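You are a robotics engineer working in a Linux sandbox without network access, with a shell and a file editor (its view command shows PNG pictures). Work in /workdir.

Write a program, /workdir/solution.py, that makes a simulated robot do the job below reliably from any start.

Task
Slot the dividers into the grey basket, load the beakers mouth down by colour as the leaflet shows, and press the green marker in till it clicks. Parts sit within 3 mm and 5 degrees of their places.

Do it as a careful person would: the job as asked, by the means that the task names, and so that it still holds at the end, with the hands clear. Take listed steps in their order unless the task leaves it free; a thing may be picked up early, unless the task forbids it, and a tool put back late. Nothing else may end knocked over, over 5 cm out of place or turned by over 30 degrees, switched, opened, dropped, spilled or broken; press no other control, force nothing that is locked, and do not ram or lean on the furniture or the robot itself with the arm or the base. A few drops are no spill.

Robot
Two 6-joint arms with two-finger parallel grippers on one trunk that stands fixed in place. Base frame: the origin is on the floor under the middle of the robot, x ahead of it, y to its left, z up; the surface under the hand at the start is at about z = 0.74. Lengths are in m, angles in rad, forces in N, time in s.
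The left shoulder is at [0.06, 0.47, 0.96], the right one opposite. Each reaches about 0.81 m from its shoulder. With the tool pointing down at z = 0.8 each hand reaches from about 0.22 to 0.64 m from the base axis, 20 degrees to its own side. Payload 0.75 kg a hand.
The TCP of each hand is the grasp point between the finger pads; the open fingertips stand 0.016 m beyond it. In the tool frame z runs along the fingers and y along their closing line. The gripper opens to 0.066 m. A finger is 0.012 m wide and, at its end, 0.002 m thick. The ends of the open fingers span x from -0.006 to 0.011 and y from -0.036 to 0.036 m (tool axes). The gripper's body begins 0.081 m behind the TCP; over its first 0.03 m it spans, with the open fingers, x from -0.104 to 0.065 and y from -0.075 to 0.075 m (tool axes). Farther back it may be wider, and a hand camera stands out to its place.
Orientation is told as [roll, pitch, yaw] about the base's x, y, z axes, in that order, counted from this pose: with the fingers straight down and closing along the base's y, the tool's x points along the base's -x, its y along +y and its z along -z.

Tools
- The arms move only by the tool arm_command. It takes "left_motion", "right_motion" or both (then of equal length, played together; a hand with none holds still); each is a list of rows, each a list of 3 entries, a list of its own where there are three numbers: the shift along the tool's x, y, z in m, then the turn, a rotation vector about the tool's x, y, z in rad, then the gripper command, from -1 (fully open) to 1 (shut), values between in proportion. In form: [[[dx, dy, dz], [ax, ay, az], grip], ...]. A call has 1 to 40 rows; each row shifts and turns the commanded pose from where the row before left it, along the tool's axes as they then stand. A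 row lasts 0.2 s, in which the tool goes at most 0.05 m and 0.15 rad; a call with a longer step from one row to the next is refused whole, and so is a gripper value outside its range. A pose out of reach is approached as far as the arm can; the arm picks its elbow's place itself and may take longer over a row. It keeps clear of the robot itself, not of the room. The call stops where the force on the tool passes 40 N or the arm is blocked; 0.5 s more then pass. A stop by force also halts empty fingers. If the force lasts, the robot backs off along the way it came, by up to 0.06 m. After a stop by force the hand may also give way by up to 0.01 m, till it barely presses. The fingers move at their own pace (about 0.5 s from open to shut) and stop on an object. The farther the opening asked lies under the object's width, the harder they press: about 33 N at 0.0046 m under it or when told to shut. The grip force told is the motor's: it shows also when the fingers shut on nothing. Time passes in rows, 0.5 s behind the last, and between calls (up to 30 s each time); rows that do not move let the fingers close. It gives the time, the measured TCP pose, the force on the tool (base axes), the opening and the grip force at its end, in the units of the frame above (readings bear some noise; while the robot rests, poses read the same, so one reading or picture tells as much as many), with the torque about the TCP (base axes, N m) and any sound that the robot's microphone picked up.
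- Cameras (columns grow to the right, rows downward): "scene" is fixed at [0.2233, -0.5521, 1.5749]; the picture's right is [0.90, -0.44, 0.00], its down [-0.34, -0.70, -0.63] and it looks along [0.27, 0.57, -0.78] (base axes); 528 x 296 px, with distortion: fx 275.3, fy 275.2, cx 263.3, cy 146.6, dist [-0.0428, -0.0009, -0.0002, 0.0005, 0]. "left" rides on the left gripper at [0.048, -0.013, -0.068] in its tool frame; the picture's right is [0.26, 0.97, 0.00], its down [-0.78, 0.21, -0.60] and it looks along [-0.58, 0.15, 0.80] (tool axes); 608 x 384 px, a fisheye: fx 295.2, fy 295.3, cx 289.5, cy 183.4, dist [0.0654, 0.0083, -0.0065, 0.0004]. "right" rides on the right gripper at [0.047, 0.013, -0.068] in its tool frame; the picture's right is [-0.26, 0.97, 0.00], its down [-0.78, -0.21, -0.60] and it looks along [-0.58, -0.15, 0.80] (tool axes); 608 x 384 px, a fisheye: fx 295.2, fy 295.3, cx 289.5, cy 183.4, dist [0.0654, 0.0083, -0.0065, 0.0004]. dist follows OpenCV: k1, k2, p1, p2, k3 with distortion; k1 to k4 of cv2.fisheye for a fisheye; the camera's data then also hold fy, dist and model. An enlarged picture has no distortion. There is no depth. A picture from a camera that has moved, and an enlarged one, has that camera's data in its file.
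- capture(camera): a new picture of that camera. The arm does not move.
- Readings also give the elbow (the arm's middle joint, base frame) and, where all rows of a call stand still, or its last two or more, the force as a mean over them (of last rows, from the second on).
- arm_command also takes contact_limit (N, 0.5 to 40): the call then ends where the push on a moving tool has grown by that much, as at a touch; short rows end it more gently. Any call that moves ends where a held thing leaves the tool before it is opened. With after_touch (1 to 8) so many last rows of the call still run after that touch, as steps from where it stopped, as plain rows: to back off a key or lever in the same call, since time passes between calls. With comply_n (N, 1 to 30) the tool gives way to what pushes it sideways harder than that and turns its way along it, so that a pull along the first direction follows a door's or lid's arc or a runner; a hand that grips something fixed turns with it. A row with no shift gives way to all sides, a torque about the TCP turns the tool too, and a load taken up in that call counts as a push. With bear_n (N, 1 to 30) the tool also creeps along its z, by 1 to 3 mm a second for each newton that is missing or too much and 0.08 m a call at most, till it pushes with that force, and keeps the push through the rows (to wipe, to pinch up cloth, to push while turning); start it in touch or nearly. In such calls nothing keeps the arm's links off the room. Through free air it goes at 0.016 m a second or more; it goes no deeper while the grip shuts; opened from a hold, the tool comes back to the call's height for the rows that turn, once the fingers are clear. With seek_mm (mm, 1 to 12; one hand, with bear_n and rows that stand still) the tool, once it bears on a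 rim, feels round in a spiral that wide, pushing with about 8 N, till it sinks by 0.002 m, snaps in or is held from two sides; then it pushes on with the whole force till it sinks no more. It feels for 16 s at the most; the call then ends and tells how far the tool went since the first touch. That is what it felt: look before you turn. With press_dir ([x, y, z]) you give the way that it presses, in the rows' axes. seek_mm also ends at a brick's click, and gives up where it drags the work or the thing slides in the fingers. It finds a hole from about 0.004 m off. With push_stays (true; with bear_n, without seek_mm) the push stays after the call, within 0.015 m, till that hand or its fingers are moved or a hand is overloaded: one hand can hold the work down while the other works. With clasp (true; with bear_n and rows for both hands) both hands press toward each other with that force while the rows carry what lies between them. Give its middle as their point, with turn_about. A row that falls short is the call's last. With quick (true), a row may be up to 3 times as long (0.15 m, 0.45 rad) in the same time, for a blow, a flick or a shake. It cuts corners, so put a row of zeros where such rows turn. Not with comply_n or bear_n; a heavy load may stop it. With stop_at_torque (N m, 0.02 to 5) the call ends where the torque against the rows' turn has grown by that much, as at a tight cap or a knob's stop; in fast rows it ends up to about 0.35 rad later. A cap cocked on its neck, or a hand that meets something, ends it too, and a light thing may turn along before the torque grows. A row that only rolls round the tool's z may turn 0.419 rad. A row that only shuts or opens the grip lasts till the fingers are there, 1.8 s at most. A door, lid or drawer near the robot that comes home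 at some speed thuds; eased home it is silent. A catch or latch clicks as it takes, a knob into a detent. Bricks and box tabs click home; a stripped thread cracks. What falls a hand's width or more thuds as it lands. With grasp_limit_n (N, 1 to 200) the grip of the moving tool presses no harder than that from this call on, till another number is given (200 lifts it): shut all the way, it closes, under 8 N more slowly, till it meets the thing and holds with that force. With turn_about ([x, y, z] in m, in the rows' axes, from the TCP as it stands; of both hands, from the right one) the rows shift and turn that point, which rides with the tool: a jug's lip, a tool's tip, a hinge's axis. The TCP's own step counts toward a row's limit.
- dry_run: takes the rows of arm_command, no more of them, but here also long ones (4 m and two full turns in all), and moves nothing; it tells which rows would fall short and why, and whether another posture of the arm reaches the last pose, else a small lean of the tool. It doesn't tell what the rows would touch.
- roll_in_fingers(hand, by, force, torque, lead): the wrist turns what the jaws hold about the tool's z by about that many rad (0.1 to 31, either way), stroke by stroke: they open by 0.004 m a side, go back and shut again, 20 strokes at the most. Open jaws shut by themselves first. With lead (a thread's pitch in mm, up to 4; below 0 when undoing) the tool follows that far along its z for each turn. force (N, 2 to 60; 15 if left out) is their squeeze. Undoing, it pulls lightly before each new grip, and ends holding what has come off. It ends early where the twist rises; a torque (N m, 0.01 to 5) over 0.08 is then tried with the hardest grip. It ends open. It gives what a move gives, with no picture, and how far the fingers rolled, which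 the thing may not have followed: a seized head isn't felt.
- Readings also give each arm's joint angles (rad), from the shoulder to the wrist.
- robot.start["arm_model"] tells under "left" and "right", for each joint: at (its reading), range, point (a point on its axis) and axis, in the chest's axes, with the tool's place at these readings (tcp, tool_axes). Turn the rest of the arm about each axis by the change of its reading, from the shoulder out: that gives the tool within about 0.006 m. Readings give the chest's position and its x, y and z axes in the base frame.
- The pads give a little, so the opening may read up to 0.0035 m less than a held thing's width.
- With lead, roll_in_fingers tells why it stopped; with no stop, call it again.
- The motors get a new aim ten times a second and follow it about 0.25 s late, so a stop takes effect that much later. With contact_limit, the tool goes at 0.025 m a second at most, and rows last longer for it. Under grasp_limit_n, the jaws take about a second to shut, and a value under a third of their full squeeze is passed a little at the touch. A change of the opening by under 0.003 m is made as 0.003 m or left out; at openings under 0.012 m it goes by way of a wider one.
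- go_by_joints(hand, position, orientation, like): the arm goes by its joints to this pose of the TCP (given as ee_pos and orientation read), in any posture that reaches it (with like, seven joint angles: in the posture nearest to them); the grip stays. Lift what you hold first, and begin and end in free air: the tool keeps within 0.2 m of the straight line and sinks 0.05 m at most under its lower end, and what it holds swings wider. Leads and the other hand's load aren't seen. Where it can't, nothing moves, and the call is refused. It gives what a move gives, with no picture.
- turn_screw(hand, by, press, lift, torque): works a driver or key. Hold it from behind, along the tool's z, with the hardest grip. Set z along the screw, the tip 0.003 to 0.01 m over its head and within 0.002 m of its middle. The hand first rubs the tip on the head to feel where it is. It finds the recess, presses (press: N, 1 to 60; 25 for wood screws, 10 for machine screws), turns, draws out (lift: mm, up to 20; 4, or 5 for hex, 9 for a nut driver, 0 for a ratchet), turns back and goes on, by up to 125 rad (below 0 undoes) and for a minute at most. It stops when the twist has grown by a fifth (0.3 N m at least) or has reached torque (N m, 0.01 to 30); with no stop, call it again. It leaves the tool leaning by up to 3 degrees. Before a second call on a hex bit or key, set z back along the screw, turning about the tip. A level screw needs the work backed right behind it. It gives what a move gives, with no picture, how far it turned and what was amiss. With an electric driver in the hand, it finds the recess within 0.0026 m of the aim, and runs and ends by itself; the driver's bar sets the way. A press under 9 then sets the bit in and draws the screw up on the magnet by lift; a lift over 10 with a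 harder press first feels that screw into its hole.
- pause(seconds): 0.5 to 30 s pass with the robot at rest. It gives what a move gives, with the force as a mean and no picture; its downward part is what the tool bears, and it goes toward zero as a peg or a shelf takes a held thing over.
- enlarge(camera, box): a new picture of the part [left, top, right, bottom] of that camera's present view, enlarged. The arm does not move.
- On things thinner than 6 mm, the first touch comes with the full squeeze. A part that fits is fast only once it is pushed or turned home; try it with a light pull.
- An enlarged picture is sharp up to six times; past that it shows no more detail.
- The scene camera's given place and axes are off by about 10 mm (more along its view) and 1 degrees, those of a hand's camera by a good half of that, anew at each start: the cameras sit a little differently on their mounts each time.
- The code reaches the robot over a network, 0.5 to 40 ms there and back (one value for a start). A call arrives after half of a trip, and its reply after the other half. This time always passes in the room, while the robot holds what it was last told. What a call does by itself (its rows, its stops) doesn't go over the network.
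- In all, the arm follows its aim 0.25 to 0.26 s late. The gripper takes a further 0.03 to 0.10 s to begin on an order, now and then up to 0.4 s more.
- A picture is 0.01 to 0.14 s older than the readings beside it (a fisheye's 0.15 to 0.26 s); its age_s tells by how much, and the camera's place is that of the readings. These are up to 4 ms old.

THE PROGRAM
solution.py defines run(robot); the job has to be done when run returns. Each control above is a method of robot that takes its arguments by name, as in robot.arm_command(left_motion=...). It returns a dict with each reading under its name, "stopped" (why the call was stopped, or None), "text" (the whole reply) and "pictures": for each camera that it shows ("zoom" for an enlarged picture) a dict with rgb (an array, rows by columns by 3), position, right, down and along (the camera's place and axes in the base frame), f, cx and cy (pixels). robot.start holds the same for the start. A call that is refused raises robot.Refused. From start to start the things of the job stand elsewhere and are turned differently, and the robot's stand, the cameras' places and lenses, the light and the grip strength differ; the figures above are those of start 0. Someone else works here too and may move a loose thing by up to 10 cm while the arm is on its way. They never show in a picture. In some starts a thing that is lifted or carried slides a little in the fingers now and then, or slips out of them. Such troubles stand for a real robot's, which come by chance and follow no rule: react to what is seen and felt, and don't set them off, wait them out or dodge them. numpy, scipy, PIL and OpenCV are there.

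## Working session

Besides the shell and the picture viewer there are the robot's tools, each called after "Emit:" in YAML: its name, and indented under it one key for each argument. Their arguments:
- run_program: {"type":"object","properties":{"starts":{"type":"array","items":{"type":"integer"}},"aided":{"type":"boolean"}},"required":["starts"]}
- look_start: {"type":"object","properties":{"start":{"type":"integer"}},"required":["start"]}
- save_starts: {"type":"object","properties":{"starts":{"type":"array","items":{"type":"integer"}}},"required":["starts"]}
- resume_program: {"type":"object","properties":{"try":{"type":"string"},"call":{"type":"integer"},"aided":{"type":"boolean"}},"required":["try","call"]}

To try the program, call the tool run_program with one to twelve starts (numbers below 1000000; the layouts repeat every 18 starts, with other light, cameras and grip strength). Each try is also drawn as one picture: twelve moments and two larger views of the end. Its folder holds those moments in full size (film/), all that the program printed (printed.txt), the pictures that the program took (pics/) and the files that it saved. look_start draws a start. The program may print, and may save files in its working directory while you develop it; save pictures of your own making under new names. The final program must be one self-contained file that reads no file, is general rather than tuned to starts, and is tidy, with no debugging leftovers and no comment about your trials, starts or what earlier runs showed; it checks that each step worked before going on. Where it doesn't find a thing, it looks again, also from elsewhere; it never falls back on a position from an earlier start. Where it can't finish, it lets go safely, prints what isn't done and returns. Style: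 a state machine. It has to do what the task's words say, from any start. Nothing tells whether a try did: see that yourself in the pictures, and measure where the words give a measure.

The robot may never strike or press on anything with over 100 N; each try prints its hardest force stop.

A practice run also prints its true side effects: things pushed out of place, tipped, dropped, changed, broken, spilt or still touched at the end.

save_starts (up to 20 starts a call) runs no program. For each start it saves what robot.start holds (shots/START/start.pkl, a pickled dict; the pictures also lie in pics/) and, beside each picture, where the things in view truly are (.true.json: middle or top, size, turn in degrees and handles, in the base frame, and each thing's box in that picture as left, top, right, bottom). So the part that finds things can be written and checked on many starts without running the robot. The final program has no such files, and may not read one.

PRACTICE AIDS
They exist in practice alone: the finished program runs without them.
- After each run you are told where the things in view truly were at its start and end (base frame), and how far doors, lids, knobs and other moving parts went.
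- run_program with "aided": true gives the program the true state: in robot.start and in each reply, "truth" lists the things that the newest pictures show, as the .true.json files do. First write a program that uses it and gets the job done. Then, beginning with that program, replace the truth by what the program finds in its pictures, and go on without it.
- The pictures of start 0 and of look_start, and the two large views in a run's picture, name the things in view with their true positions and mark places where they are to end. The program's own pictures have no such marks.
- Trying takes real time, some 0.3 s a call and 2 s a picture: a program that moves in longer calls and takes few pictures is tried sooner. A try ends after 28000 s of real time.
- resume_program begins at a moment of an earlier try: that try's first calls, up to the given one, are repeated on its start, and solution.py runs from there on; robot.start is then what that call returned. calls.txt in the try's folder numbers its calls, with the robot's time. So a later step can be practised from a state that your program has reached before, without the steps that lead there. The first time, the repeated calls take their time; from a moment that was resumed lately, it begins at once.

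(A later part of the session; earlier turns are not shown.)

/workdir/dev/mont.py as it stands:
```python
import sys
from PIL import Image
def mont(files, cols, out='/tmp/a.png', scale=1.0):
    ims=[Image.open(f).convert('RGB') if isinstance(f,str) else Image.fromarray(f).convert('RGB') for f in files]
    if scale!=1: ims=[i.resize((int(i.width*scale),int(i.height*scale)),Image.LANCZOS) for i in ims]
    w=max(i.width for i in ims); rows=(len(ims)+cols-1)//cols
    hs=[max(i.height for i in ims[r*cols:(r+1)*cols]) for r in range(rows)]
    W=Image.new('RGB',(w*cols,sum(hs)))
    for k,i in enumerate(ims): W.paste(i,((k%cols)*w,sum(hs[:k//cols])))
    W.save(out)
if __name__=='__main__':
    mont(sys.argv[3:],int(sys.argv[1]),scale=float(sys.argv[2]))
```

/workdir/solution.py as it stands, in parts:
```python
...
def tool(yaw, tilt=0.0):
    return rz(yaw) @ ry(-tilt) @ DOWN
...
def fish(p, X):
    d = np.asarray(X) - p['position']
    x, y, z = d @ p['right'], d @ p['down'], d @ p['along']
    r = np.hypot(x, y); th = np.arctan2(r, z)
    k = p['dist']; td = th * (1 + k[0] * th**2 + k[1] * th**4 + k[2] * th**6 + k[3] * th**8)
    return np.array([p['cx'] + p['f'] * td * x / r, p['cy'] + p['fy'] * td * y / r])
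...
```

View /tmp/a.png

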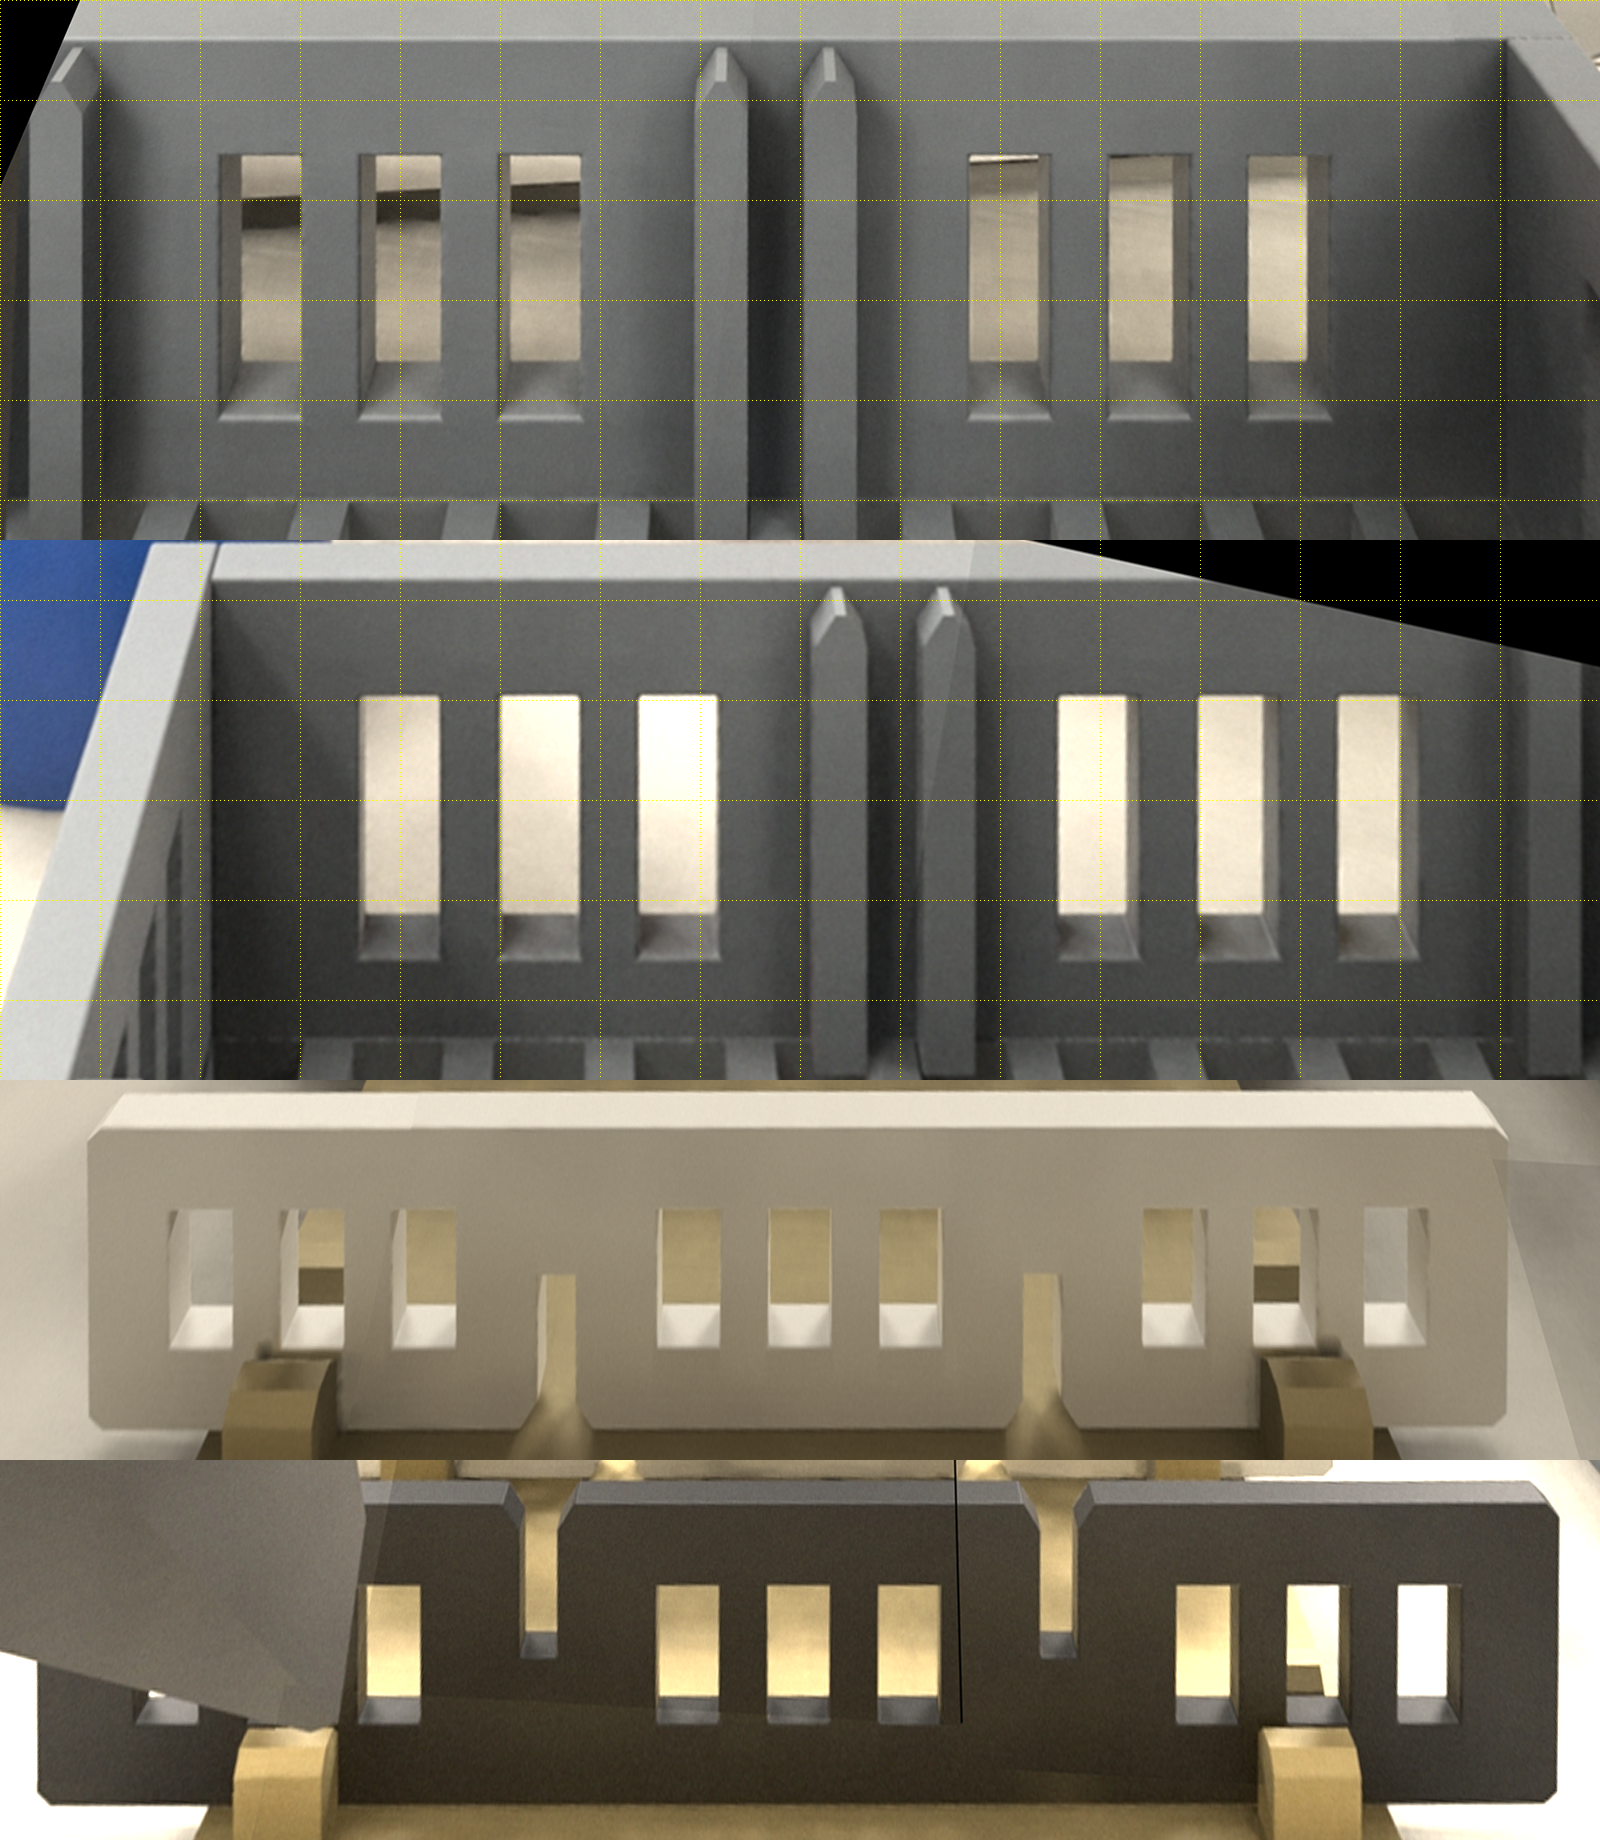

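```bash
mkdir -p /workdir/src; cd /workdir
cat > src/p1_geometry.py <<'EOF'
"""Slots four dividers into the basket, loads nine beakers by colour and presses the marker home.

The joint readings are only roughly right, so every grasp and every insertion is aimed with the
camera of the hand that does it: models of the parts are fitted to the edges in its pictures.
"""
import itertools

import cv2
import numpy as np
from scipy.spatial.transform import Rotation

# ----------------------------------------------------------------------------------------------
# Dimensions (m)
# ----------------------------------------------------------------------------------------------

TABLE = 0.74

# Basket frame: origin on the table under the middle of the floor, the marker's boss towards -y.
BASKET_HALF = np.array([0.1175, 0.110])
WALL = 0.007
RIM = 0.052
FLOOR = 0.006
GRID_PITCH = np.array([0.015, 0.014])
GRID_HOLE = np.array([0.0098, 0.0089])
CELL_PITCH = np.array([0.075, 0.070])
BOSS = np.array([[-0.015, -0.136, 0.0], [0.015, -0.110, RIM]])
SOCKET = np.array([0.0, -0.123, RIM])
SOCKET_RADIUS = 0.00475

# Divider frame: origin in the middle of the lower edge, x along it, z up.
DIVIDER_LENGTH = {'black': 0.219, 'white': 0.204}
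DIVIDER_PITCH = {'black': 0.075, 'white': 0.070}
DIVIDER_HEIGHT = 0.044
DIVIDER_THICKNESS = 0.004
STAND_PITCH = 0.052
STAND_FLOOR = 0.006

UP = np.array([0.0, 0.0, 1.0])
TOOL_DOWN = np.diag([-1.0, 1.0, -1.0])


# ----------------------------------------------------------------------------------------------
# Rigid transforms
# ----------------------------------------------------------------------------------------------

def pose(rotation=None, position=(0, 0, 0)):
    T = np.eye(4)
    if rotation is not None:
        T[:3, :3] = rotation
    T[:3, 3] = position
    return T


def shift(*vector):
    return pose(None, np.ravel(vector))


def inverse(T):
    return pose(T[:3, :3].T, -T[:3, :3].T @ T[:3, 3])


def rot(vector):
    return Rotation.from_rotvec(np.array(vector, float)).as_matrix()


def rotvec(R):
    return Rotation.from_matrix(R[:3, :3]).as_rotvec()


def small_pose(x):
    """The pose of a 6-vector: shift, then rotation vector."""
    return pose(rot(x[3:6]), x[:3])


def pose_vector(T):
    return np.r_[T[:3, 3], rotvec(T)]


def flat_pose(x, y, yaw, z=TABLE):
    return pose(rot([0, 0, yaw]), [x, y, z])


def yaw_of(T):
    return np.arctan2(T[1, 0], T[0, 0])


def lean_of(T):
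    return np.arccos(np.clip(T[2, 2], -1, 1))


def apply(T, points):
    return np.asarray(points) @ T[:3, :3].T + T[:3, 3]


def unit(v):
    return v / (np.linalg.norm(v, axis=-1, keepdims=True) + 1e-12)


def wrap(angle, period=2 * np.pi):
    return (angle + period / 2) % period - period / 2


def heading(angle):
    return np.array([np.cos(angle), np.sin(angle), 0.0])


def tool_rotation(yaw, tilt=0.0):
    """Fingers down, then swung by tilt towards the direction yaw; they close across that direction."""
    return rot([0, 0, yaw]) @ rot([0, -tilt, 0]) @ TOOL_DOWN


def box_corners(box):
    return np.array(list(itertools.product(*np.transpose(box))))


EOF
cat > src/p2_vision.py <<'EOF'
# ----------------------------------------------------------------------------------------------
# Pictures and edge models
# ----------------------------------------------------------------------------------------------

def lookup(image, uv):
    """Interpolated values of an image at any array of pixel positions."""
    flat = np.float32(uv).reshape(-1, 2)
    count = len(flat)
    grid = np.zeros((-(-count // 1024) * 1024 + 1024, 2), np.float32)
    grid[:count] = flat
    values = cv2.remap(image, grid.reshape(-1, 1024, 2), None, cv2.INTER_LINEAR, borderMode=cv2.BORDER_REPLICATE)
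    return values.reshape((-1,) + image.shape[2:])[:count].reshape(uv.shape[:-1] + image.shape[2:])


class View:
    """A picture, its lens, the camera's pose and a mask of the pixels that are not to be used."""

    def __init__(self, picture):
        self.rgb = picture['rgb']
        self.size = np.array(self.rgb.shape[1::-1])
        self.focal = np.array([picture['f'], picture.get('fy', picture['f'])])
        self.centre = np.array([picture['cx'], picture['cy']])
        self.lens = picture.get('model')
        self.dist = picture.get('dist')
        axes = np.transpose([picture['right'], picture['down'], picture['along']])
        self.pose = pose(Rotation.from_matrix(axes).as_matrix(), picture['position'])
        self.log_rgb = np.log(cv2.GaussianBlur(np.float32(self.rgb), (0, 0), 0.7) + 8)
        self.grey = np.log(cv2.GaussianBlur(np.float32(self.rgb).mean(2), (0, 0), 0.7) + 15)
        self.blocked = np.zeros(self.rgb.shape[:2], np.uint8)

    def _stretch(self, t):
        k, t2 = self.dist, t * t
        if self.lens == 'fisheye':
            return 1 + t2 * (k[0] + t2 * (k[1] + t2 * (k[2] + t2 * k[3])))
        return 1 + np.minimum(t2, 2) * (k[0] + np.minimum(t2, 2) * k[1]) if self.lens else 1

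    def project(self, points):
        """Pixels of points given in the camera's frame."""
        r = np.hypot(points[..., 0], points[..., 1]) + 1e-12
        if self.lens == 'fisheye':
            t = np.minimum(np.arctan2(r, points[..., 2]), 1.8)
        else:
            t = r / np.maximum(points[..., 2], 1e-4)
        return points[..., :2] * (t * self._stretch(t) / r)[..., None] * self.focal + self.centre

    def rays(self, uv):
        """Unit directions of pixels, in the camera's frame."""
        xy = (np.asarray(uv, float) - self.centre) / self.focal
        r = np.linalg.norm(xy, axis=-1, keepdims=True) + 1e-12
        t = r
        for _ in range(8):
            t = r / self._stretch(t)
        angle = t if self.lens == 'fisheye' else np.arctan(t)
        return np.concatenate([xy / r * np.sin(angle), np.cos(angle)], -1)

    def pixels_of(self, points):
        """Pixels of points given in the base frame."""
        return self.project(apply(inverse(self.pose), points))

    def ground(self, uv, z):
        """Where pixels meet the level plane at height z, in the base frame."""
        rays = self.rays(uv) @ self.pose[:3, :3].T
        return self.pose[:3, 3] + rays * ((z - self.pose[2, 3]) / np.minimum(rays[..., 2:], -1e-3))

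    def inside(self, uv, margin=4):
        return np.all((uv >= margin) & (uv < self.size - 1 - margin), -1)

    def usable(self, uv):
        return self.inside(uv) & (lookup(self.blocked, uv) == 0)

    def outline(self, points):
        """Mask of the convex hull of points given in the camera's frame."""
        i, j = np.triu_indices(len(points), 1)
        steps = np.linspace(0, 1, 9)[:, None, None]
        dense = (points[i] + steps * (points[j] - points[i])).reshape(-1, 3)
        dense = dense[dense[:, 2] > 0.003]
        mask = np.zeros_like(self.blocked)
        if len(dense) > 2:
            cv2.fillConvexPoly(mask, cv2.convexHull(np.int32(np.clip(self.project(dense), -4000, 4000))), 255)
        return mask

    def block(self, mask, margin=4):
        disc = cv2.getStructuringElement(cv2.MORPH_ELLIPSE, (2 * margin + 1,) * 2)
        self.blocked |= cv2.dilate(np.uint8(mask > 0) * 255, disc)


class Edges:
    """Sample points on the edges of a part, in its own frame.

    Each has a direction, the normal of the face that must look at the camera (or zeros), the way to
    its brighter side (or zeros) and a weight for telling the right match from a wrong one.
    """

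    def __init__(self, rows=None):
        self.rows = np.zeros((0, 13)) if rows is None else rows

    point = property(lambda self: self.rows[:, 0:3])
    along = property(lambda self: self.rows[:, 3:6])
    face = property(lambda self: self.rows[:, 6:9])
    bright = property(lambda self: self.rows[:, 9:12])
    weight = property(lambda self: self.rows[:, 12])

    def __len__(self):
        return len(self.rows)

    def __getitem__(self, index):
        return Edges(self.rows[index])

    def __add__(self, other):
        return Edges(np.vstack([self.rows, other.rows]))

    def moved(self, T):
        turned = [v @ T[:3, :3].T for v in (self.along, self.face, self.bright)]
        return Edges(np.column_stack([apply(T, self.point), *turned, self.weight]))

    def line(self, a, b, step, face=(0, 0, 0), bright=(0, 0, 0), weight=1.0):
        a, b = np.array(a, float), np.array(b, float)
        count = max(1, round(np.linalg.norm(b - a) / step))
        points = a + (np.arange(count)[:, None] + 0.5) / count * (b - a)
        rest = np.tile(np.r_[unit(b - a), face, bright, weight], (count, 1))
        self.rows = np.vstack([self.rows, np.hstack([points, rest])])

    def rectangle(self, centre, u, v, step, face, outside=0, weight=1.0):
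        """Sides of centre +-u +-v; outside is 1 if the outside is the brighter, -1 if the darker."""
        centre, u, v = (np.array(x, float) for x in (centre, u, v))
        for out, side in ((u, v), (-u, v), (v, u), (-v, u)):
            self.line(centre + out - side, centre + out + side, step, face, outside * unit(out), weight)

    def circle(self, centre, radius, count, outside=0, weight=1.0):
        for angle in np.arange(count) * 2 * np.pi / count:
            point, tangent = np.array(centre) + radius * heading(angle), 1e-4 * heading(angle + np.pi / 2)
            self.line(point - tangent, point + tangent, 1, UP, outside * heading(angle), weight)


def hidden_by(points, eye, boxes):
    """Which points have one of the boxes between them and the eye."""
    hidden = np.zeros(len(points), bool)
    way = eye - points + 1e-12
    for low, high in boxes:
        a, b = (low + 3e-4 - points) / way, (high - 3e-4 - points) / way
        near, far = np.minimum(a, b).max(1), np.maximum(a, b).min(1)
        hidden |= (near < far) & (far > 0) & (near < 1)
    return hidden


def visible(view, edges, boxes, T):
    """The edges that the view shows of a part whose pose in the camera's frame is T."""
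    eye = inverse(T)[:3, 3]
    sight = unit(eye - edges.point)
    edges = edges[((sight * edges.face).sum(1) > 0.08) | ~edges.face.any(1)]
    edges = edges[view.usable(view.project(apply(T, edges.point)))]
    return edges[~hidden_by(edges.point, eye, boxes)]


def edge_frames(view, edges, T):
    """Pixels of the edges, their normals towards the brighter side, and which have such a side."""
    placed = edges.moved(T)
    uv = view.project(placed.point)
    tangent = unit(view.project(placed.point + 1e-4 * placed.along) - uv)
    normal = tangent[:, ::-1] * [-1, 1]
    side = ((view.project(placed.point + 1e-4 * placed.bright) - uv) * normal).sum(1)
    return uv, normal * np.where(side < 0, -1, 1)[:, None], edges.bright.any(1)


def find_steps(image, uv, normal, signed, span, enough):
    """Offset and strength of the nearest good step in the image along each normal."""
    offsets = np.arange(-span - 1.5, span + 1.6, 0.5)
    line = uv[:, None] + normal[:, None] * offsets[:, None]
    tangent = (normal[:, ::-1] * [-1, 1])[:, None]
    profile = sum(lookup(image, line + k * tangent) for k in (-1.3, 0, 1.3)) / 3
    slope, offsets = profile[:, 3:] - profile[:, :-3], offsets[1:-2] + 0.25
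    slope = np.where(signed[:, None], slope, np.abs(slope))
    peak = (slope[:, 1:-1] >= slope[:, :-2]) & (slope[:, 1:-1] > slope[:, 2:])
    merit = peak * np.clip(slope[:, 1:-1], 0, enough) * np.exp(-0.5 * (offsets[1:-1] / span) ** 2)
    rows, best = np.arange(len(uv)), merit.argmax(1) + 1
    before, top, after = (slope[rows, best + k] for k in (-1, 0, 1))
    fine = 0.25 * (before - after) / np.minimum(before - 2 * top + after, -1e-9)
    return offsets[best] + np.clip(fine, -0.5, 0.5), np.where(merit.max(1) > 0, top, 0)


def pose_jacobian(view, points, normal, T):
    """Change of the points' pixels along their normals with a small motion in the part's frame."""
    uv = view.project(apply(T, points))
    slope = np.stack([((view.project(apply(T, points + 1e-5 * e)) - uv) * normal).sum(1) for e in np.eye(3)], 1) / 1e-5
    return np.hstack([slope, np.cross(points, slope)])


class Fit:
    """A part's pose in the camera's frame, how sure it is, and the share of edges that matched."""

    def __init__(self, T, information, match, count):
        self.T, self.information, self.match, self.count = T, information, match, count


def fit_edges(view, shape, T, sigma, spans, image=None, faint=0.025, enough=0.2):
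    """Refines the pose T of a part in the camera's frame; sigma tells how far T may be off.

    shape(T) gives the edges that are to be seen at a pose.
    """
    image = view.grey if image is None else image
    start, prior = T, np.diag(np.array(sigma, float) ** -2)
    information, match, count = np.zeros((6, 6)), 0.0, 0
    for span in spans:
        edges = shape(T)
        if len(edges) < 8:
            return Fit(T, np.zeros((6, 6)), 0.0, 0)
        uv, normal, signed = edge_frames(view, edges, T)
        offset, strength = find_steps(image, uv, normal, signed, span, enough)
        target, found = uv + normal * offset[:, None], strength > faint
        for _ in range(4):
            error = ((target - view.project(apply(T, edges.point))) * normal).sum(1)
            weight = found / (1 + (error / (0.3 * span)) ** 2) ** 2 / max(0.6, 0.4 * span) ** 2
            J = pose_jacobian(view, edges.point, normal, T)
            information = J.T @ (J * weight[:, None])
            pull = J.T @ (weight * error) - prior @ pose_vector(inverse(start) @ T)
            T = T @ small_pose(np.linalg.solve(information + prior, pull))
        good = found & (np.abs(error) < 0.8 * view.focal[0] / 300)
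        match, count = good @ edges.weight / edges.weight.sum(), int(good.sum())
    return Fit(T, information, match, count)


def search_edges(view, edges, T, moves, blur, image=None, enough=0.15):
    """Scores poses T @ move by the contrast that they put under the edges."""
    image = cv2.GaussianBlur(view.grey if image is None else image, (0, 0), blur)
    slopes = np.dstack([cv2.Sobel(image, cv2.CV_32F, *d) for d in ((1, 0), (0, 1))]) * blur * 0.31
    slopes[view.blocked > 0] = 0
    slopes[[0, -1]] = slopes[:, [0, -1]] = 0
    _, normal, signed = edge_frames(view, edges, T)
    scores = []
    for chunk in np.array_split(T @ moves, 1 + len(moves) * len(edges) // 200000):
        points = np.einsum('kij,nj->kni', chunk[:, :3, :3], edges.point) + chunk[:, None, :3, 3]
        slope = lookup(slopes, view.project(points))
        across = (slope * normal).sum(-1)
        sideways = np.abs((slope * normal[:, ::-1] * [-1, 1]).sum(-1))
        merit = np.clip(np.where(signed, across, np.abs(across)) - sideways, -enough, enough)
        scores.append(merit @ edges.weight / edges.weight.sum() / enough)
    return np.concatenate(scores)


def level_moves(reach, step, turn=0.0, turn_step=1.0):
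    """A lattice of shifts and turns in a part's level plane."""
    ticks = np.arange(-round(reach / step), round(reach / step) + 1) * step
    turns = np.arange(-round(turn / turn_step), round(turn / turn_step) + 1) * turn_step
    x, y, yaw = (m.ravel() for m in np.meshgrid(ticks, ticks, turns))
    moves = np.tile(np.eye(4), (len(x), 1, 1))
    moves[:, :3, :3] = rot(np.outer(yaw, UP))
    moves[:, 0, 3], moves[:, 1, 3] = x, y
    return moves


def best_apart(moves, scores, count, distance):
    """The best moves that lie at least some way from each other."""
    chosen, scores = [], scores.copy()
    for _ in range(count):
        best = scores.argmax()
        if scores[best] == -np.inf:
            break
        chosen.append(moves[best])
        scores[np.linalg.norm(moves[:, :3, 3] - moves[best, :3, 3], axis=1) < distance] = -np.inf
    return chosen


class Plan:
    """A view laid out on a level plane of the base frame: rows along x, columns along y."""

    def __init__(self, view, z, low=(0.10, -0.70), high=(0.95, 0.85), step=0.004):
        self.low, self.step = np.array(low), step
        x, y = np.meshgrid(*(np.arange(a, b, step) for a, b in zip(low, high)), indexing='ij')
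        points = apply(inverse(view.pose), np.dstack([x, y, np.full_like(x, z)]))
        self.uv = view.project(points)
        self.seen = view.usable(self.uv) & (points[..., 2] > 0.02)

    def of(self, image):
        return lookup(image, self.uv) * self.seen

    def match(self, image, template, half, yaws, count, apart):
        """Best (x, y, yaw, score) for a pattern template(x, y) of the given half size."""
        ticks = np.arange(-round(half / self.step), round(half / self.step) + 1) * self.step
        x, y = np.meshgrid(ticks, ticks, indexing='ij')
        scores = []
        for yaw in yaws:
            kernel = np.float32(template(x * np.cos(yaw) + y * np.sin(yaw), y * np.cos(yaw) - x * np.sin(yaw)))
            kernel /= kernel[kernel > 0].sum()
            scores.append(cv2.filter2D(np.float32(image), -1, kernel, borderType=cv2.BORDER_CONSTANT))
        best, turn = np.max(scores, 0), np.argmax(scores, 0)
        found = []
        for _ in range(count):
            i, j = np.unravel_index(best.argmax(), best.shape)
            found.append((*(self.low + np.array([i, j]) * self.step), yaws[turn[i, j]], float(best[i, j])))
            cv2.circle(best, (int(j), int(i)), round(apart / self.step), -1e9, -1)
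        return found


class Colours:
    """A view's colours, taken against the table's so that light and colour cast drop out."""

    def __init__(self, view):
        rgb = view.log_rgb
        level = rgb.mean(2)
        plain = (np.ptp(rgb, axis=2) < 0.4) & (view.blocked == 0)
        plain &= level >= np.percentile(level[plain], 75) if plain.any() else True
        table = np.median(rgb[plain], 0) if plain.any() else np.full(3, 5.2)
        self.level = level - table.mean()
        red, green, blue = np.moveaxis(rgb - table, 2, 0)
        self.strength = {'red': red - np.maximum(green, blue) - np.abs(green - blue),
                         'yellow': np.minimum(red, green + 0.2) - blue,
                         'blue': blue - red,
                         'green': green - np.maximum(red, blue)}
        self.vivid = np.ptp(rgb - table, axis=2)
        self.cold = blue - red


# ----------------------------------------------------------------------------------------------
# The fingers, as the hand's own camera sees them
# ----------------------------------------------------------------------------------------------

# One finger in the tool's frame, y counted outwards from the tip's inner face.
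FINGER_LINES = (((0.01325, 0.01397, -0.012), (0.00777, 0.00239, 0.015)),
                ((0.0042, 0.0001, 0.01593), (-0.0042, 0.0001, 0.01513)),
                ((-0.00244, 0.00021, 0.014), (-0.0228, 0.00583, -0.042)))
FINGER_HULLS = (((0.007, 0, 0.016), (0.007, 0.0025, 0.016), (-0.003, 0, 0.016), (0.015, 0.016, -0.016),
                 (0.016, 0.003, -0.016), (-0.026, 0.007, -0.05), (-0.026, 0.03, -0.05), (0.018, 0.03, -0.05)),
                tuple((x, y, z) for x, z in ((0.015, -0.016), (0.024, -0.028), (0.027, -0.037), (0.022, -0.05),
                                             (0.02, -0.075), (-0.026, -0.075), (-0.026, -0.05))
                      for y in (0.005, 0.016 if z > -0.02 else 0.03)))
CAMERA_MOUNT = {'left': pose(rot([-0.54395, -0.4188, 1.26416]), [0.0474, -0.0126, -0.0678]),
                'right': pose(rot([-0.44819, -0.5825, 1.75955]), [0.0474, 0.0126, -0.0678])}


def finger_points(points, side, gap):
    return (np.array(points) + [0, gap / 2, 0]) * [1, side, 1]


def block_fingers(view, mount, gap):
    for side in (-1, 1):
        for hull in FINGER_HULLS:
            view.block(view.outline(apply(inverse(mount), finger_points(hull, side, gap))), 5)


def finger_edges(gap):
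    edges = Edges()
    for side in (-1, 1):
        for line, step, out in zip(FINGER_LINES, (0.002, 0.0011, 0.0024), ((0, side, 1), UP, (-1, -side, 0))):
            a, b = finger_points(line, side, gap)
            edges.line(a + 0.08 * (b - a), b - 0.08 * (b - a), step, bright=out)
    return edges


def fit_mount(view, nominal, gap):
    """The tool's pose in the camera's frame, from the outline of the open fingers."""
    edges, T = finger_edges(gap), inverse(nominal)
    ticks = np.arange(-12, 13) * 0.001
    moves = np.array([shift(nominal[:3, :3] @ [x, y, 1.8 * z]) for x, y, z in itertools.product(ticks, repeat=3)])
    T = T @ moves[search_edges(view, edges, T, moves, 1.8, enough=0.6).argmax()]
    return fit_edges(view, lambda T: visible(view, edges, (), T), T, [0.004] * 3 + [0.008] * 3, (4, 2.5, 1.5, 1.5),
                     faint=0.1, enough=0.6)


# ----------------------------------------------------------------------------------------------
# The basket
# ----------------------------------------------------------------------------------------------

def basket_model():
    """Edges of the basket and the boxes that can hide them."""
    edges, boxes = Edges(), [BOSS]
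    for i, j in itertools.product(range(-6, 7), repeat=2):
        edges.rectangle([*(GRID_PITCH * [i, j]), FLOOR], [GRID_HOLE[0] / 2, 0, 0], [0, GRID_HOLE[1] / 2, 0],
                        1, UP, 1, 0.4)
    for axis, sign in itertools.product((0, 1), (-1, 1)):
        out, along = sign * np.eye(3)[axis], np.eye(3)[1 - axis]
        outer, half, pitch = BASKET_HALF[axis], BASKET_HALF[1 - axis], CELL_PITCH[1 - axis]
        inner, top, front = outer - WALL, RIM * UP, (axis, sign) == (1, -1)
        for a, b in ((-half, -0.016), (0.016, half)) if front else ((-half, half),):
            edges.line(out * outer + along * a + top, out * outer + along * b + top, 0.005)
        edges.line(out * inner - along * (half - WALL) + top, out * inner + along * (half - WALL) + top, 0.005)
        for cell, k in itertools.product((-1, 1) if front else (-1, 0, 1), (-1, 0, 1)):
            for depth, face in ((inner, -out), (outer, out)):
                edges.rectangle(out * depth + along * (cell * pitch + k * 0.014) + 0.0273 * UP,
                                along * 0.004, 0.0133 * UP, 0.009, face, weight=0.6)
        for groove, k in itertools.product((-0.5, 0.5), (-0.0077, -0.0027, 0.0027, 0.0077)):
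            foot = out * (inner - 0.005) + along * (groove * pitch + k)
            edges.line(foot + 0.01 * UP, foot + 0.045 * UP, 0.009, -out, weight=0.6)
        corners = np.array([out * inner - along * half, out * outer + along * half + top])
        boxes.append(np.array([corners.min(0), corners.max(0)]))
    (x, y0, _), (_, y1, _) = BOSS
    for a, b in (((x, y0 + 0.003), (x, y1 - 0.003)), ((-x, y0 + 0.003), (-x, y1 - 0.003)),
                 ((x + 0.003, y0), (-x - 0.003, y0))):
        edges.line([*a, RIM], [*b, RIM], 0.003, weight=2)
    edges.circle(SOCKET, SOCKET_RADIUS, 12, 1, 2)
    return edges, boxes


BASKET_EDGES, BASKET_BOXES = basket_model()


def basket_candidates(view, colours):
    """Rough (x, y, yaw) of patches that have the basket's size and colour."""
    like = np.clip(np.minimum((-colours.level - 0.12) / 0.15, (colours.cold - 0.0) / 0.06), 0, 1)
    like = np.where(colours.vivid > 0.5, 0.5, like * (colours.level > -1.5))
    plan = Plan(view, TABLE + RIM / 2, (0.15, -0.40), (0.85, 0.55))

    def square(x, y):
        size = np.maximum(np.abs(x), np.abs(y))
        return (size < 0.115) - 1.5 * ((size > 0.125) & (size < 0.15))

    found = plan.match(plan.of(np.float32(like - 0.4)), square, 0.21, np.arange(0, np.pi / 2, np.pi / 36), 2, 0.06)
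    return [spot[:3] for spot in found if spot[3] > 0.1]


def fit_basket(view, T, boxes=(), doubt=0.003, tilt=0.01):
    """Fits the basket near the pose T in the camera's frame, which may be off by doubt and tilt."""
    boxes = BASKET_BOXES + list(boxes)

    def shape(T):
        return visible(view, BASKET_EDGES, boxes, T)

    edges = shape(T)
    if len(edges) < 30:
        return Fit(T, np.zeros((6, 6)), 0.0, 0)
    scale = view.focal[0] / np.median(np.linalg.norm(apply(T, edges.point), axis=1))
    step = max(0.0015, doubt / 8)
    if doubt > 0.012:
        edges = edges[edges.weight >= 1]
    edges = edges[::1 + len(edges) // 400]
    moves = level_moves(doubt, step, min(4 * doubt, 0.1), step / 0.11)
    scores = search_edges(view, edges, T, moves, max(1.0, 0.6 * step * scale))
    sigma = [doubt + 0.002] * 3 + [tilt, tilt, tilt + 2 * doubt]
    fits = []
    for move in best_apart(moves, scores, 1 if doubt < 0.005 else 3, 0.006):
        start = T @ move
        if tilt > 0.02:
            start = fit_edges(view, lambda T: (e := shape(T))[e.weight >= 1], start, sigma,
                              np.array([0.007, 0.005, 0.003, 0.002]) * scale, enough=0.4).T
        fits.append(fit_edges(view, shape, start, sigma, (max(2.5, 0.0025 * scale), 2.5, 1.5, 1.2)))
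    return max(fits, key=lambda fit: fit.match)


EOF
cat > dev/lib.py <<'EOF'
import sys, pickle, glob, time
sys.path.insert(0,'/workdir/dev')
for _f in sorted(glob.glob('/workdir/src/p*.py')): exec(compile(open(_f).read(), _f, 'exec'))
from mont import mont
np.set_printoptions(precision=2,suppress=True,linewidth=170)
def load(run): return pickle.load(open(glob.glob(f'/workdir/runs/{run}/log.pkl')[0],'rb'))
def rpose(r,h): return pose(Rotation.from_euler('xyz', r[h + '_orientation']).as_matrix() @ TOOL_DOWN, r[h + '_ee_pos'])
def true_basket(t):
    T=flat_pose(*t['centre'][:2],np.radians(t['yaw'])); return T@shift(0,0.013,0)
def draw(view, edges, T, im=None, col=(0,255,0), s=1):
    if im is None:
        im=view.rgb.copy(); im[view.blocked>0]=im[view.blocked>0]*0.7+np.array([40,0,40])
        if s!=1: im=cv2.resize(im,None,fx=s,fy=s,interpolation=cv2.INTER_CUBIC)
    uv=view.project(apply(T,edges.point))
    for u in uv[view.inside(uv,1)]:
        u=np.round((u+0.5)*s-0.5).astype(int); im[u[1],u[0]]=col
        if s>1: im[u[1]:u[1]+2,u[0]:u[0]+2]=col
    return im
EOF
cat > dev/t_basket.py <<'EOF'
from lib import *
out=[];ims=[]
for s in (12,17,26,34):
    log=load(f'006_start{s}'); start=log[-1][1]; B=true_basket([t for t in start['truth'] if 'basket' in t['name']][0])
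    for h in ('left','right'):
        e=[e for e in log if e[0]=='pic' and e[2]=='fing' and e[1]==h][0]
        f=fit_mount(View(e[3]),CAMERA_MOUNT[h],e[4][h+'_finger_gap']); M=inverse(f.T)
        print(s,h,'mount',f.match,pose_vector(inverse(CAMERA_MOUNT[h])@M)*([1e3]*3+[57.3]*3))
        C=np.eye(4)
        for k,e in enumerate([e for e in log if e[0]=='pic' and e[2]=='view' and e[1]==h]):
            v=View(e[3]); tool=v.pose@inverse(CAMERA_MOUNT[h]); v.pose=tool@M; block_fingers(v,M,0.066)
            col=Colours(v); t0=time.time()
            if k==0:
                c=basket_candidates(v,col); print('cands',np.array(c),B[:2,3],yaw_of(B)%(np.pi/2))
                v.block(col.vivid>0.5,2)
                fits=[fit_basket(v,inverse(v.pose)@flat_pose(c[0][0],c[0][1],c[0][2]+j*np.pi/2),doubt=0.024,tilt=0.05) for j in range(4)]
                print([round(f.match,2) for f in fits]); f=max(fits,key=lambda f:f.match)
            else:
                v.block(col.vivid>0.5,2)
                f=fit_basket(v,inverse(v.pose)@C@B,doubt=0.011,tilt=0.015)
            W=v.pose@f.T
            if f.match>0.55: C=W@inverse(B)
            out.append(dict(s=s,h=h,k=k,fit=(f.T,f.information,f.match,f.count),tool=tool,M=M,B=B,r=e[4],model=start['arm_model'][h]))
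            if s in (12,26) or f.match<0.6: print(k,'%.2f %d %.1fs'%(f.match,f.count,time.time()-t0),(W[:3,3]-B[:3,3])*1e3,np.degrees(rotvec(W@inverse(B))))
            if s==12 and k in (0,3,6): ims.append(draw(v,visible(v,BASKET_EDGES,BASKET_BOXES,f.T),f.T))
pickle.dump(out,open('/tmp/kin.pkl','wb')); mont(ims,3)
EOF
cd dev; time python3 t_basket.py
```

```text
12 left mount 0.975 [ 2.   -0.51 -6.14  0.    0.43 -0.03]
cands [[0.41 0.05 0.  ]
 [0.41 0.11 0.  ]] [0.42 0.06] 2.220446049250313e-16
[np.float64(0.39), np.float64(0.82), np.float64(0.39), np.float64(0.88)]
0 0.88 1058 1.2s [-16.48  -4.65  -2.27] [-1.77  2.8   1.53]
1 0.89 1077 0.2s [-13.18  -0.97  -1.25] [-1.55  3.15  1.88]
2 0.41 506 0.2s [-10.33  -5.08  -0.62] [-1.8   1.75  3.41]
3 0.82 996 0.2s [-3.38  2.37 -0.89] [-1.72  2.71  3.05]
4 0.87 960 0.2s [-10.93  -1.68  -0.21] [-1.71  2.88  2.26]
5 0.91 1123 0.2s [-13.87   0.93  -3.33] [-1.37  3.23  2.15]
6 0.86 913 0.2s [-4.33  3.48 -1.62] [-1.57  2.72  3.12]
7 0.78 940 0.2s [-0.99  1.06  1.08] [-2.    2.6   2.99]
8 0.92 974 0.2s [-8.72 -0.41  0.06] [-1.59  2.83  2.48]
9 0.83 1018 0.2s [-15.9    4.51  -7.74] [-1.25  3.17  1.99]
10 0.90 993 0.2s [-10.93  -2.42  -0.17] [-1.67  2.71  2.25]
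11 0.39 389 0.2s [-10.58 -13.22  -2.28] [-2.    3.94  1.43]
12 0.93 970 0.2s [-8.94 -0.39  0.22] [-1.67  3.04  2.51]
13 0.85 981 0.2s [-2.07 -0.17  1.84] [-1.93  2.67  2.96]
12 right mount 0.975 [-3.26 -5.66  7.62 -0.36 -0.65 -0.2 ]
cands [[0.44 0.06 0.  ]
 [0.5  0.06 0.  ]] [0.42 0.06] 2.220446049250313e-16
[np.float64(0.39), np.float64(0.77), np.float64(0.37), np.float64(0.82)]
0 0.82 1023 1.2s [13.49 -6.21 -3.5 ] [-1.54 -1.96 -0.51]
1 0.85 958 0.2s [ 8.8  -3.74 -2.98] [-1.67 -2.   -0.12]
2 0.78 926 0.2s [ 3.76 -3.05 -5.9 ] [-1.7  -1.49  0.72]
3 0.85 958 0.2s [ 6.44 -1.42 -0.58] [-1.33 -1.89  0.1 ]
4 0.72 833 0.2s [-0.19  2.33 -1.8 ] [-1.22 -1.51  1.24]
5 0.86 980 0.2s [ 7.   -2.37 -1.53] [-1.5  -1.88  0.03]
6 0.87 1031 0.2s [ 8.35 -3.47 -3.4 ] [-1.82 -2.13 -0.17]
7 0.84 1048 0.2s [ 8.22 -2.72 -1.21] [-1.41 -1.89 -0.11]
8 0.82 930 0.2s [ 2.51 -3.14 -5.44] [-1.86 -1.53  0.64]
9 0.38 456 0.2s [10.28  1.35 -3.61] [-0.74 -1.37  0.21]
10 0.85 975 0.2s [ 7.39 -3.46 -4.08] [-2.   -1.96 -0.06]
11 0.89 984 0.2s [ 7.02 -3.19 -4.75] [-1.91 -2.13 -0.07]
12 0.79 1009 0.2s [ 5.49 -4.72 -6.46] [-1.89 -1.66  0.5 ]
13 0.51 722 0.2s [ 5.03  3.   -3.64] [-1.49 -2.09  0.42]
17 left mount 0.975 [ 2.22 -4.31  0.86 -0.15  0.59 -0.07]
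cands [[0.42 0.02 0.  ]
 [0.48 0.03 0.  ]] [0.39 0.04] 1.5184364492350666
[np.float64(0.59), np.float64(0.4), np.float64(0.78), np.float64(0.41)]
4 0.56 784 0.2s [7.46 8.55 2.86] [ -3.83  -1.06 178.77]
10 0.32 380 0.2s [12.68 -1.33 -6.31] [ -3.59  -0.34 178.05]
11 0.57 782 0.2s [10.78  9.66  1.6 ] [ -4.55  -0.24 178.84]
17 right mount 0.9875 [ 5.9   1.86  2.39  0.38 -0.65  0.26]
cands [[0.41 0.02 0.  ]
 [0.47 0.02 0.  ]] [0.39 0.04] 1.5184364492350666
[np.float64(0.83), np.float64(0.4), np.float64(0.79), np.float64(0.41)]
5 0.38 376 0.2s [11.73 -9.38 -0.82] [-2.63 -2.65  0.48]
6 0.58 774 0.2s [14.83 -2.32 -6.02] [-1.81 -0.88  1.01]
7 0.55 672 0.2s [ 9.66 -7.13 -8.83] [-2.78 -0.13  1.32]
13 0.44 534 0.2s [  3.07 -12.28  -6.13] [-2.01 -2.17 -0.66]
26 left mount 0.975 [ 3.06 -3.11  4.37 -0.07  0.25  0.34]
cands [[0.47 0.04 1.48]
 [0.53 0.04 1.48]] [0.45 0.04] 1.43116998663535
[np.float64(0.79), np.float64(0.37), np.float64(0.86), np.float64(0.35)]
0 0.86 1063 1.2s [18.9   8.19 -0.69] [ 1.48 -2.63  1.72]
1 0.86 925 0.2s [11.6   3.73 -0.37] [ 1.51 -2.54  0.72]
2 0.84 993 0.2s [ 6.89 -1.13  2.94] [ 0.85 -2.03  0.21]
3 0.23 221 0.2s [8.84 2.51 2.98] [ 0.84 -2.02  0.15]
4 0.83 830 0.2s [ 5.86 -0.77  0.92] [ 1.12 -2.09  0.14]
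5 0.41 500 0.2s [13.92 -2.11  2.62] [ 2.02 -2.63  1.02]
6 0.84 913 0.2s [ 5.6  -2.08  2.83] [ 0.87 -2.09  0.18]
7 0.26 258 0.2s [11.75 -0.68  2.97] [ 1.32 -2.08  0.63]
8 0.85 960 0.2s [ 8.82  4.53 -4.03] [ 1.77 -1.87  0.51]
9 0.90 954 0.2s [ 9.39  2.59 -1.5 ] [ 1.74 -2.41  0.86]
10 0.81 943 0.2s [ 5.45  2.47 -2.58] [ 1.43 -1.67  0.25]
11 0.33 334 0.2s [16.57  4.93 -1.35] [ 1.43 -1.76  1.07]
12 0.78 889 0.2s [ 5.35  0.49 -0.85] [ 1.25 -1.9   0.1 ]
13 0.22 240 0.2s [ 6.83 -9.33 -1.72] [ 0.67 -1.79 -1.34]
26 right mount 0.975 [-3.06 -0.01 -2.76  0.18 -0.09 -0.19]
cands [[0.45 0.06 1.4 ]
 [0.47 0.12 1.31]] [0.45 0.04] 1.43116998663535
[np.float64(0.82), np.float64(0.4), np.float64(0.54), np.float64(0.44)]
0 0.82 1020 1.1s [-3.71 12.14  4.56] [  1.96  -4.07 178.88]
1 0.91 970 0.2s [-3.24  7.95  2.92] [  2.26  -3.97 178.38]
2 0.71 938 0.2s [-4.18  3.03  1.51] [  3.25  -4.18 177.81]
3 0.82 980 0.2s [-0.    9.75  6.83] [  1.51  -4.   178.28]
4 0.74 901 0.2s [-0.81  2.76  3.94] [  2.55  -4.18 177.53]
5 0.87 1016 0.2s [-1.33  9.04  4.56] [  1.43  -3.93 178.47]
6 0.90 981 0.2s [-0.43  8.72  5.59] [  1.69  -3.77 178.4 ]
7 0.78 965 0.2s [ 1.73 10.64  8.31] [  1.16  -4.14 178.26]
8 0.77 916 0.2s [0.13 6.15 5.5 ] [  2.09  -4.   177.76]
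9 0.76 878 0.2s [-3.3   4.83  2.31] [  2.59  -3.95 178.16]
10 0.89 833 0.2s [0.33 6.37 6.27] [  2.05  -3.96 177.86]
11 0.81 908 0.2s [-0.62  7.52  5.4 ] [  1.75  -4.04 178.21]
12 0.81 995 0.2s [0.   7.26 6.47] [  2.08  -4.03 177.75]
13 0.35 305 0.2s [-6.84 19.05  6.81] [  3.37  -1.28 178.58]
34 left mount 0.975 [-0.71  5.96  1.71 -0.38 -0.2   0.29]
cands [[0.47 0.03 0.  ]
 [0.53 0.04 0.  ]] [0.48 0.03] 0.03490658503988664
[np.float64(0.43), np.float64(0.81), np.float64(0.38), np.float64(0.88)]
11 0.39 392 0.2s [-9.48 -2.86 -3.11] [-0.88  1.6  -1.97]
34 right mount 0.975 [ 0.88 -1.41 -5.46 -0.24 -0.31 -0.12]
cands [[0.48 0.04 0.  ]
 [0.54 0.04 0.  ]] [0.48 0.03] 0.03490658503988664
[np.float64(0.36), np.float64(0.76), np.float64(0.37), np.float64(0.81)]
11 0.33 322 0.2s [ 3.37 -6.23 -4.14] [ 1.23  1.66 -4.14]
real	0m39.876s
user	0m39.381s
sys	0m0.684s
```

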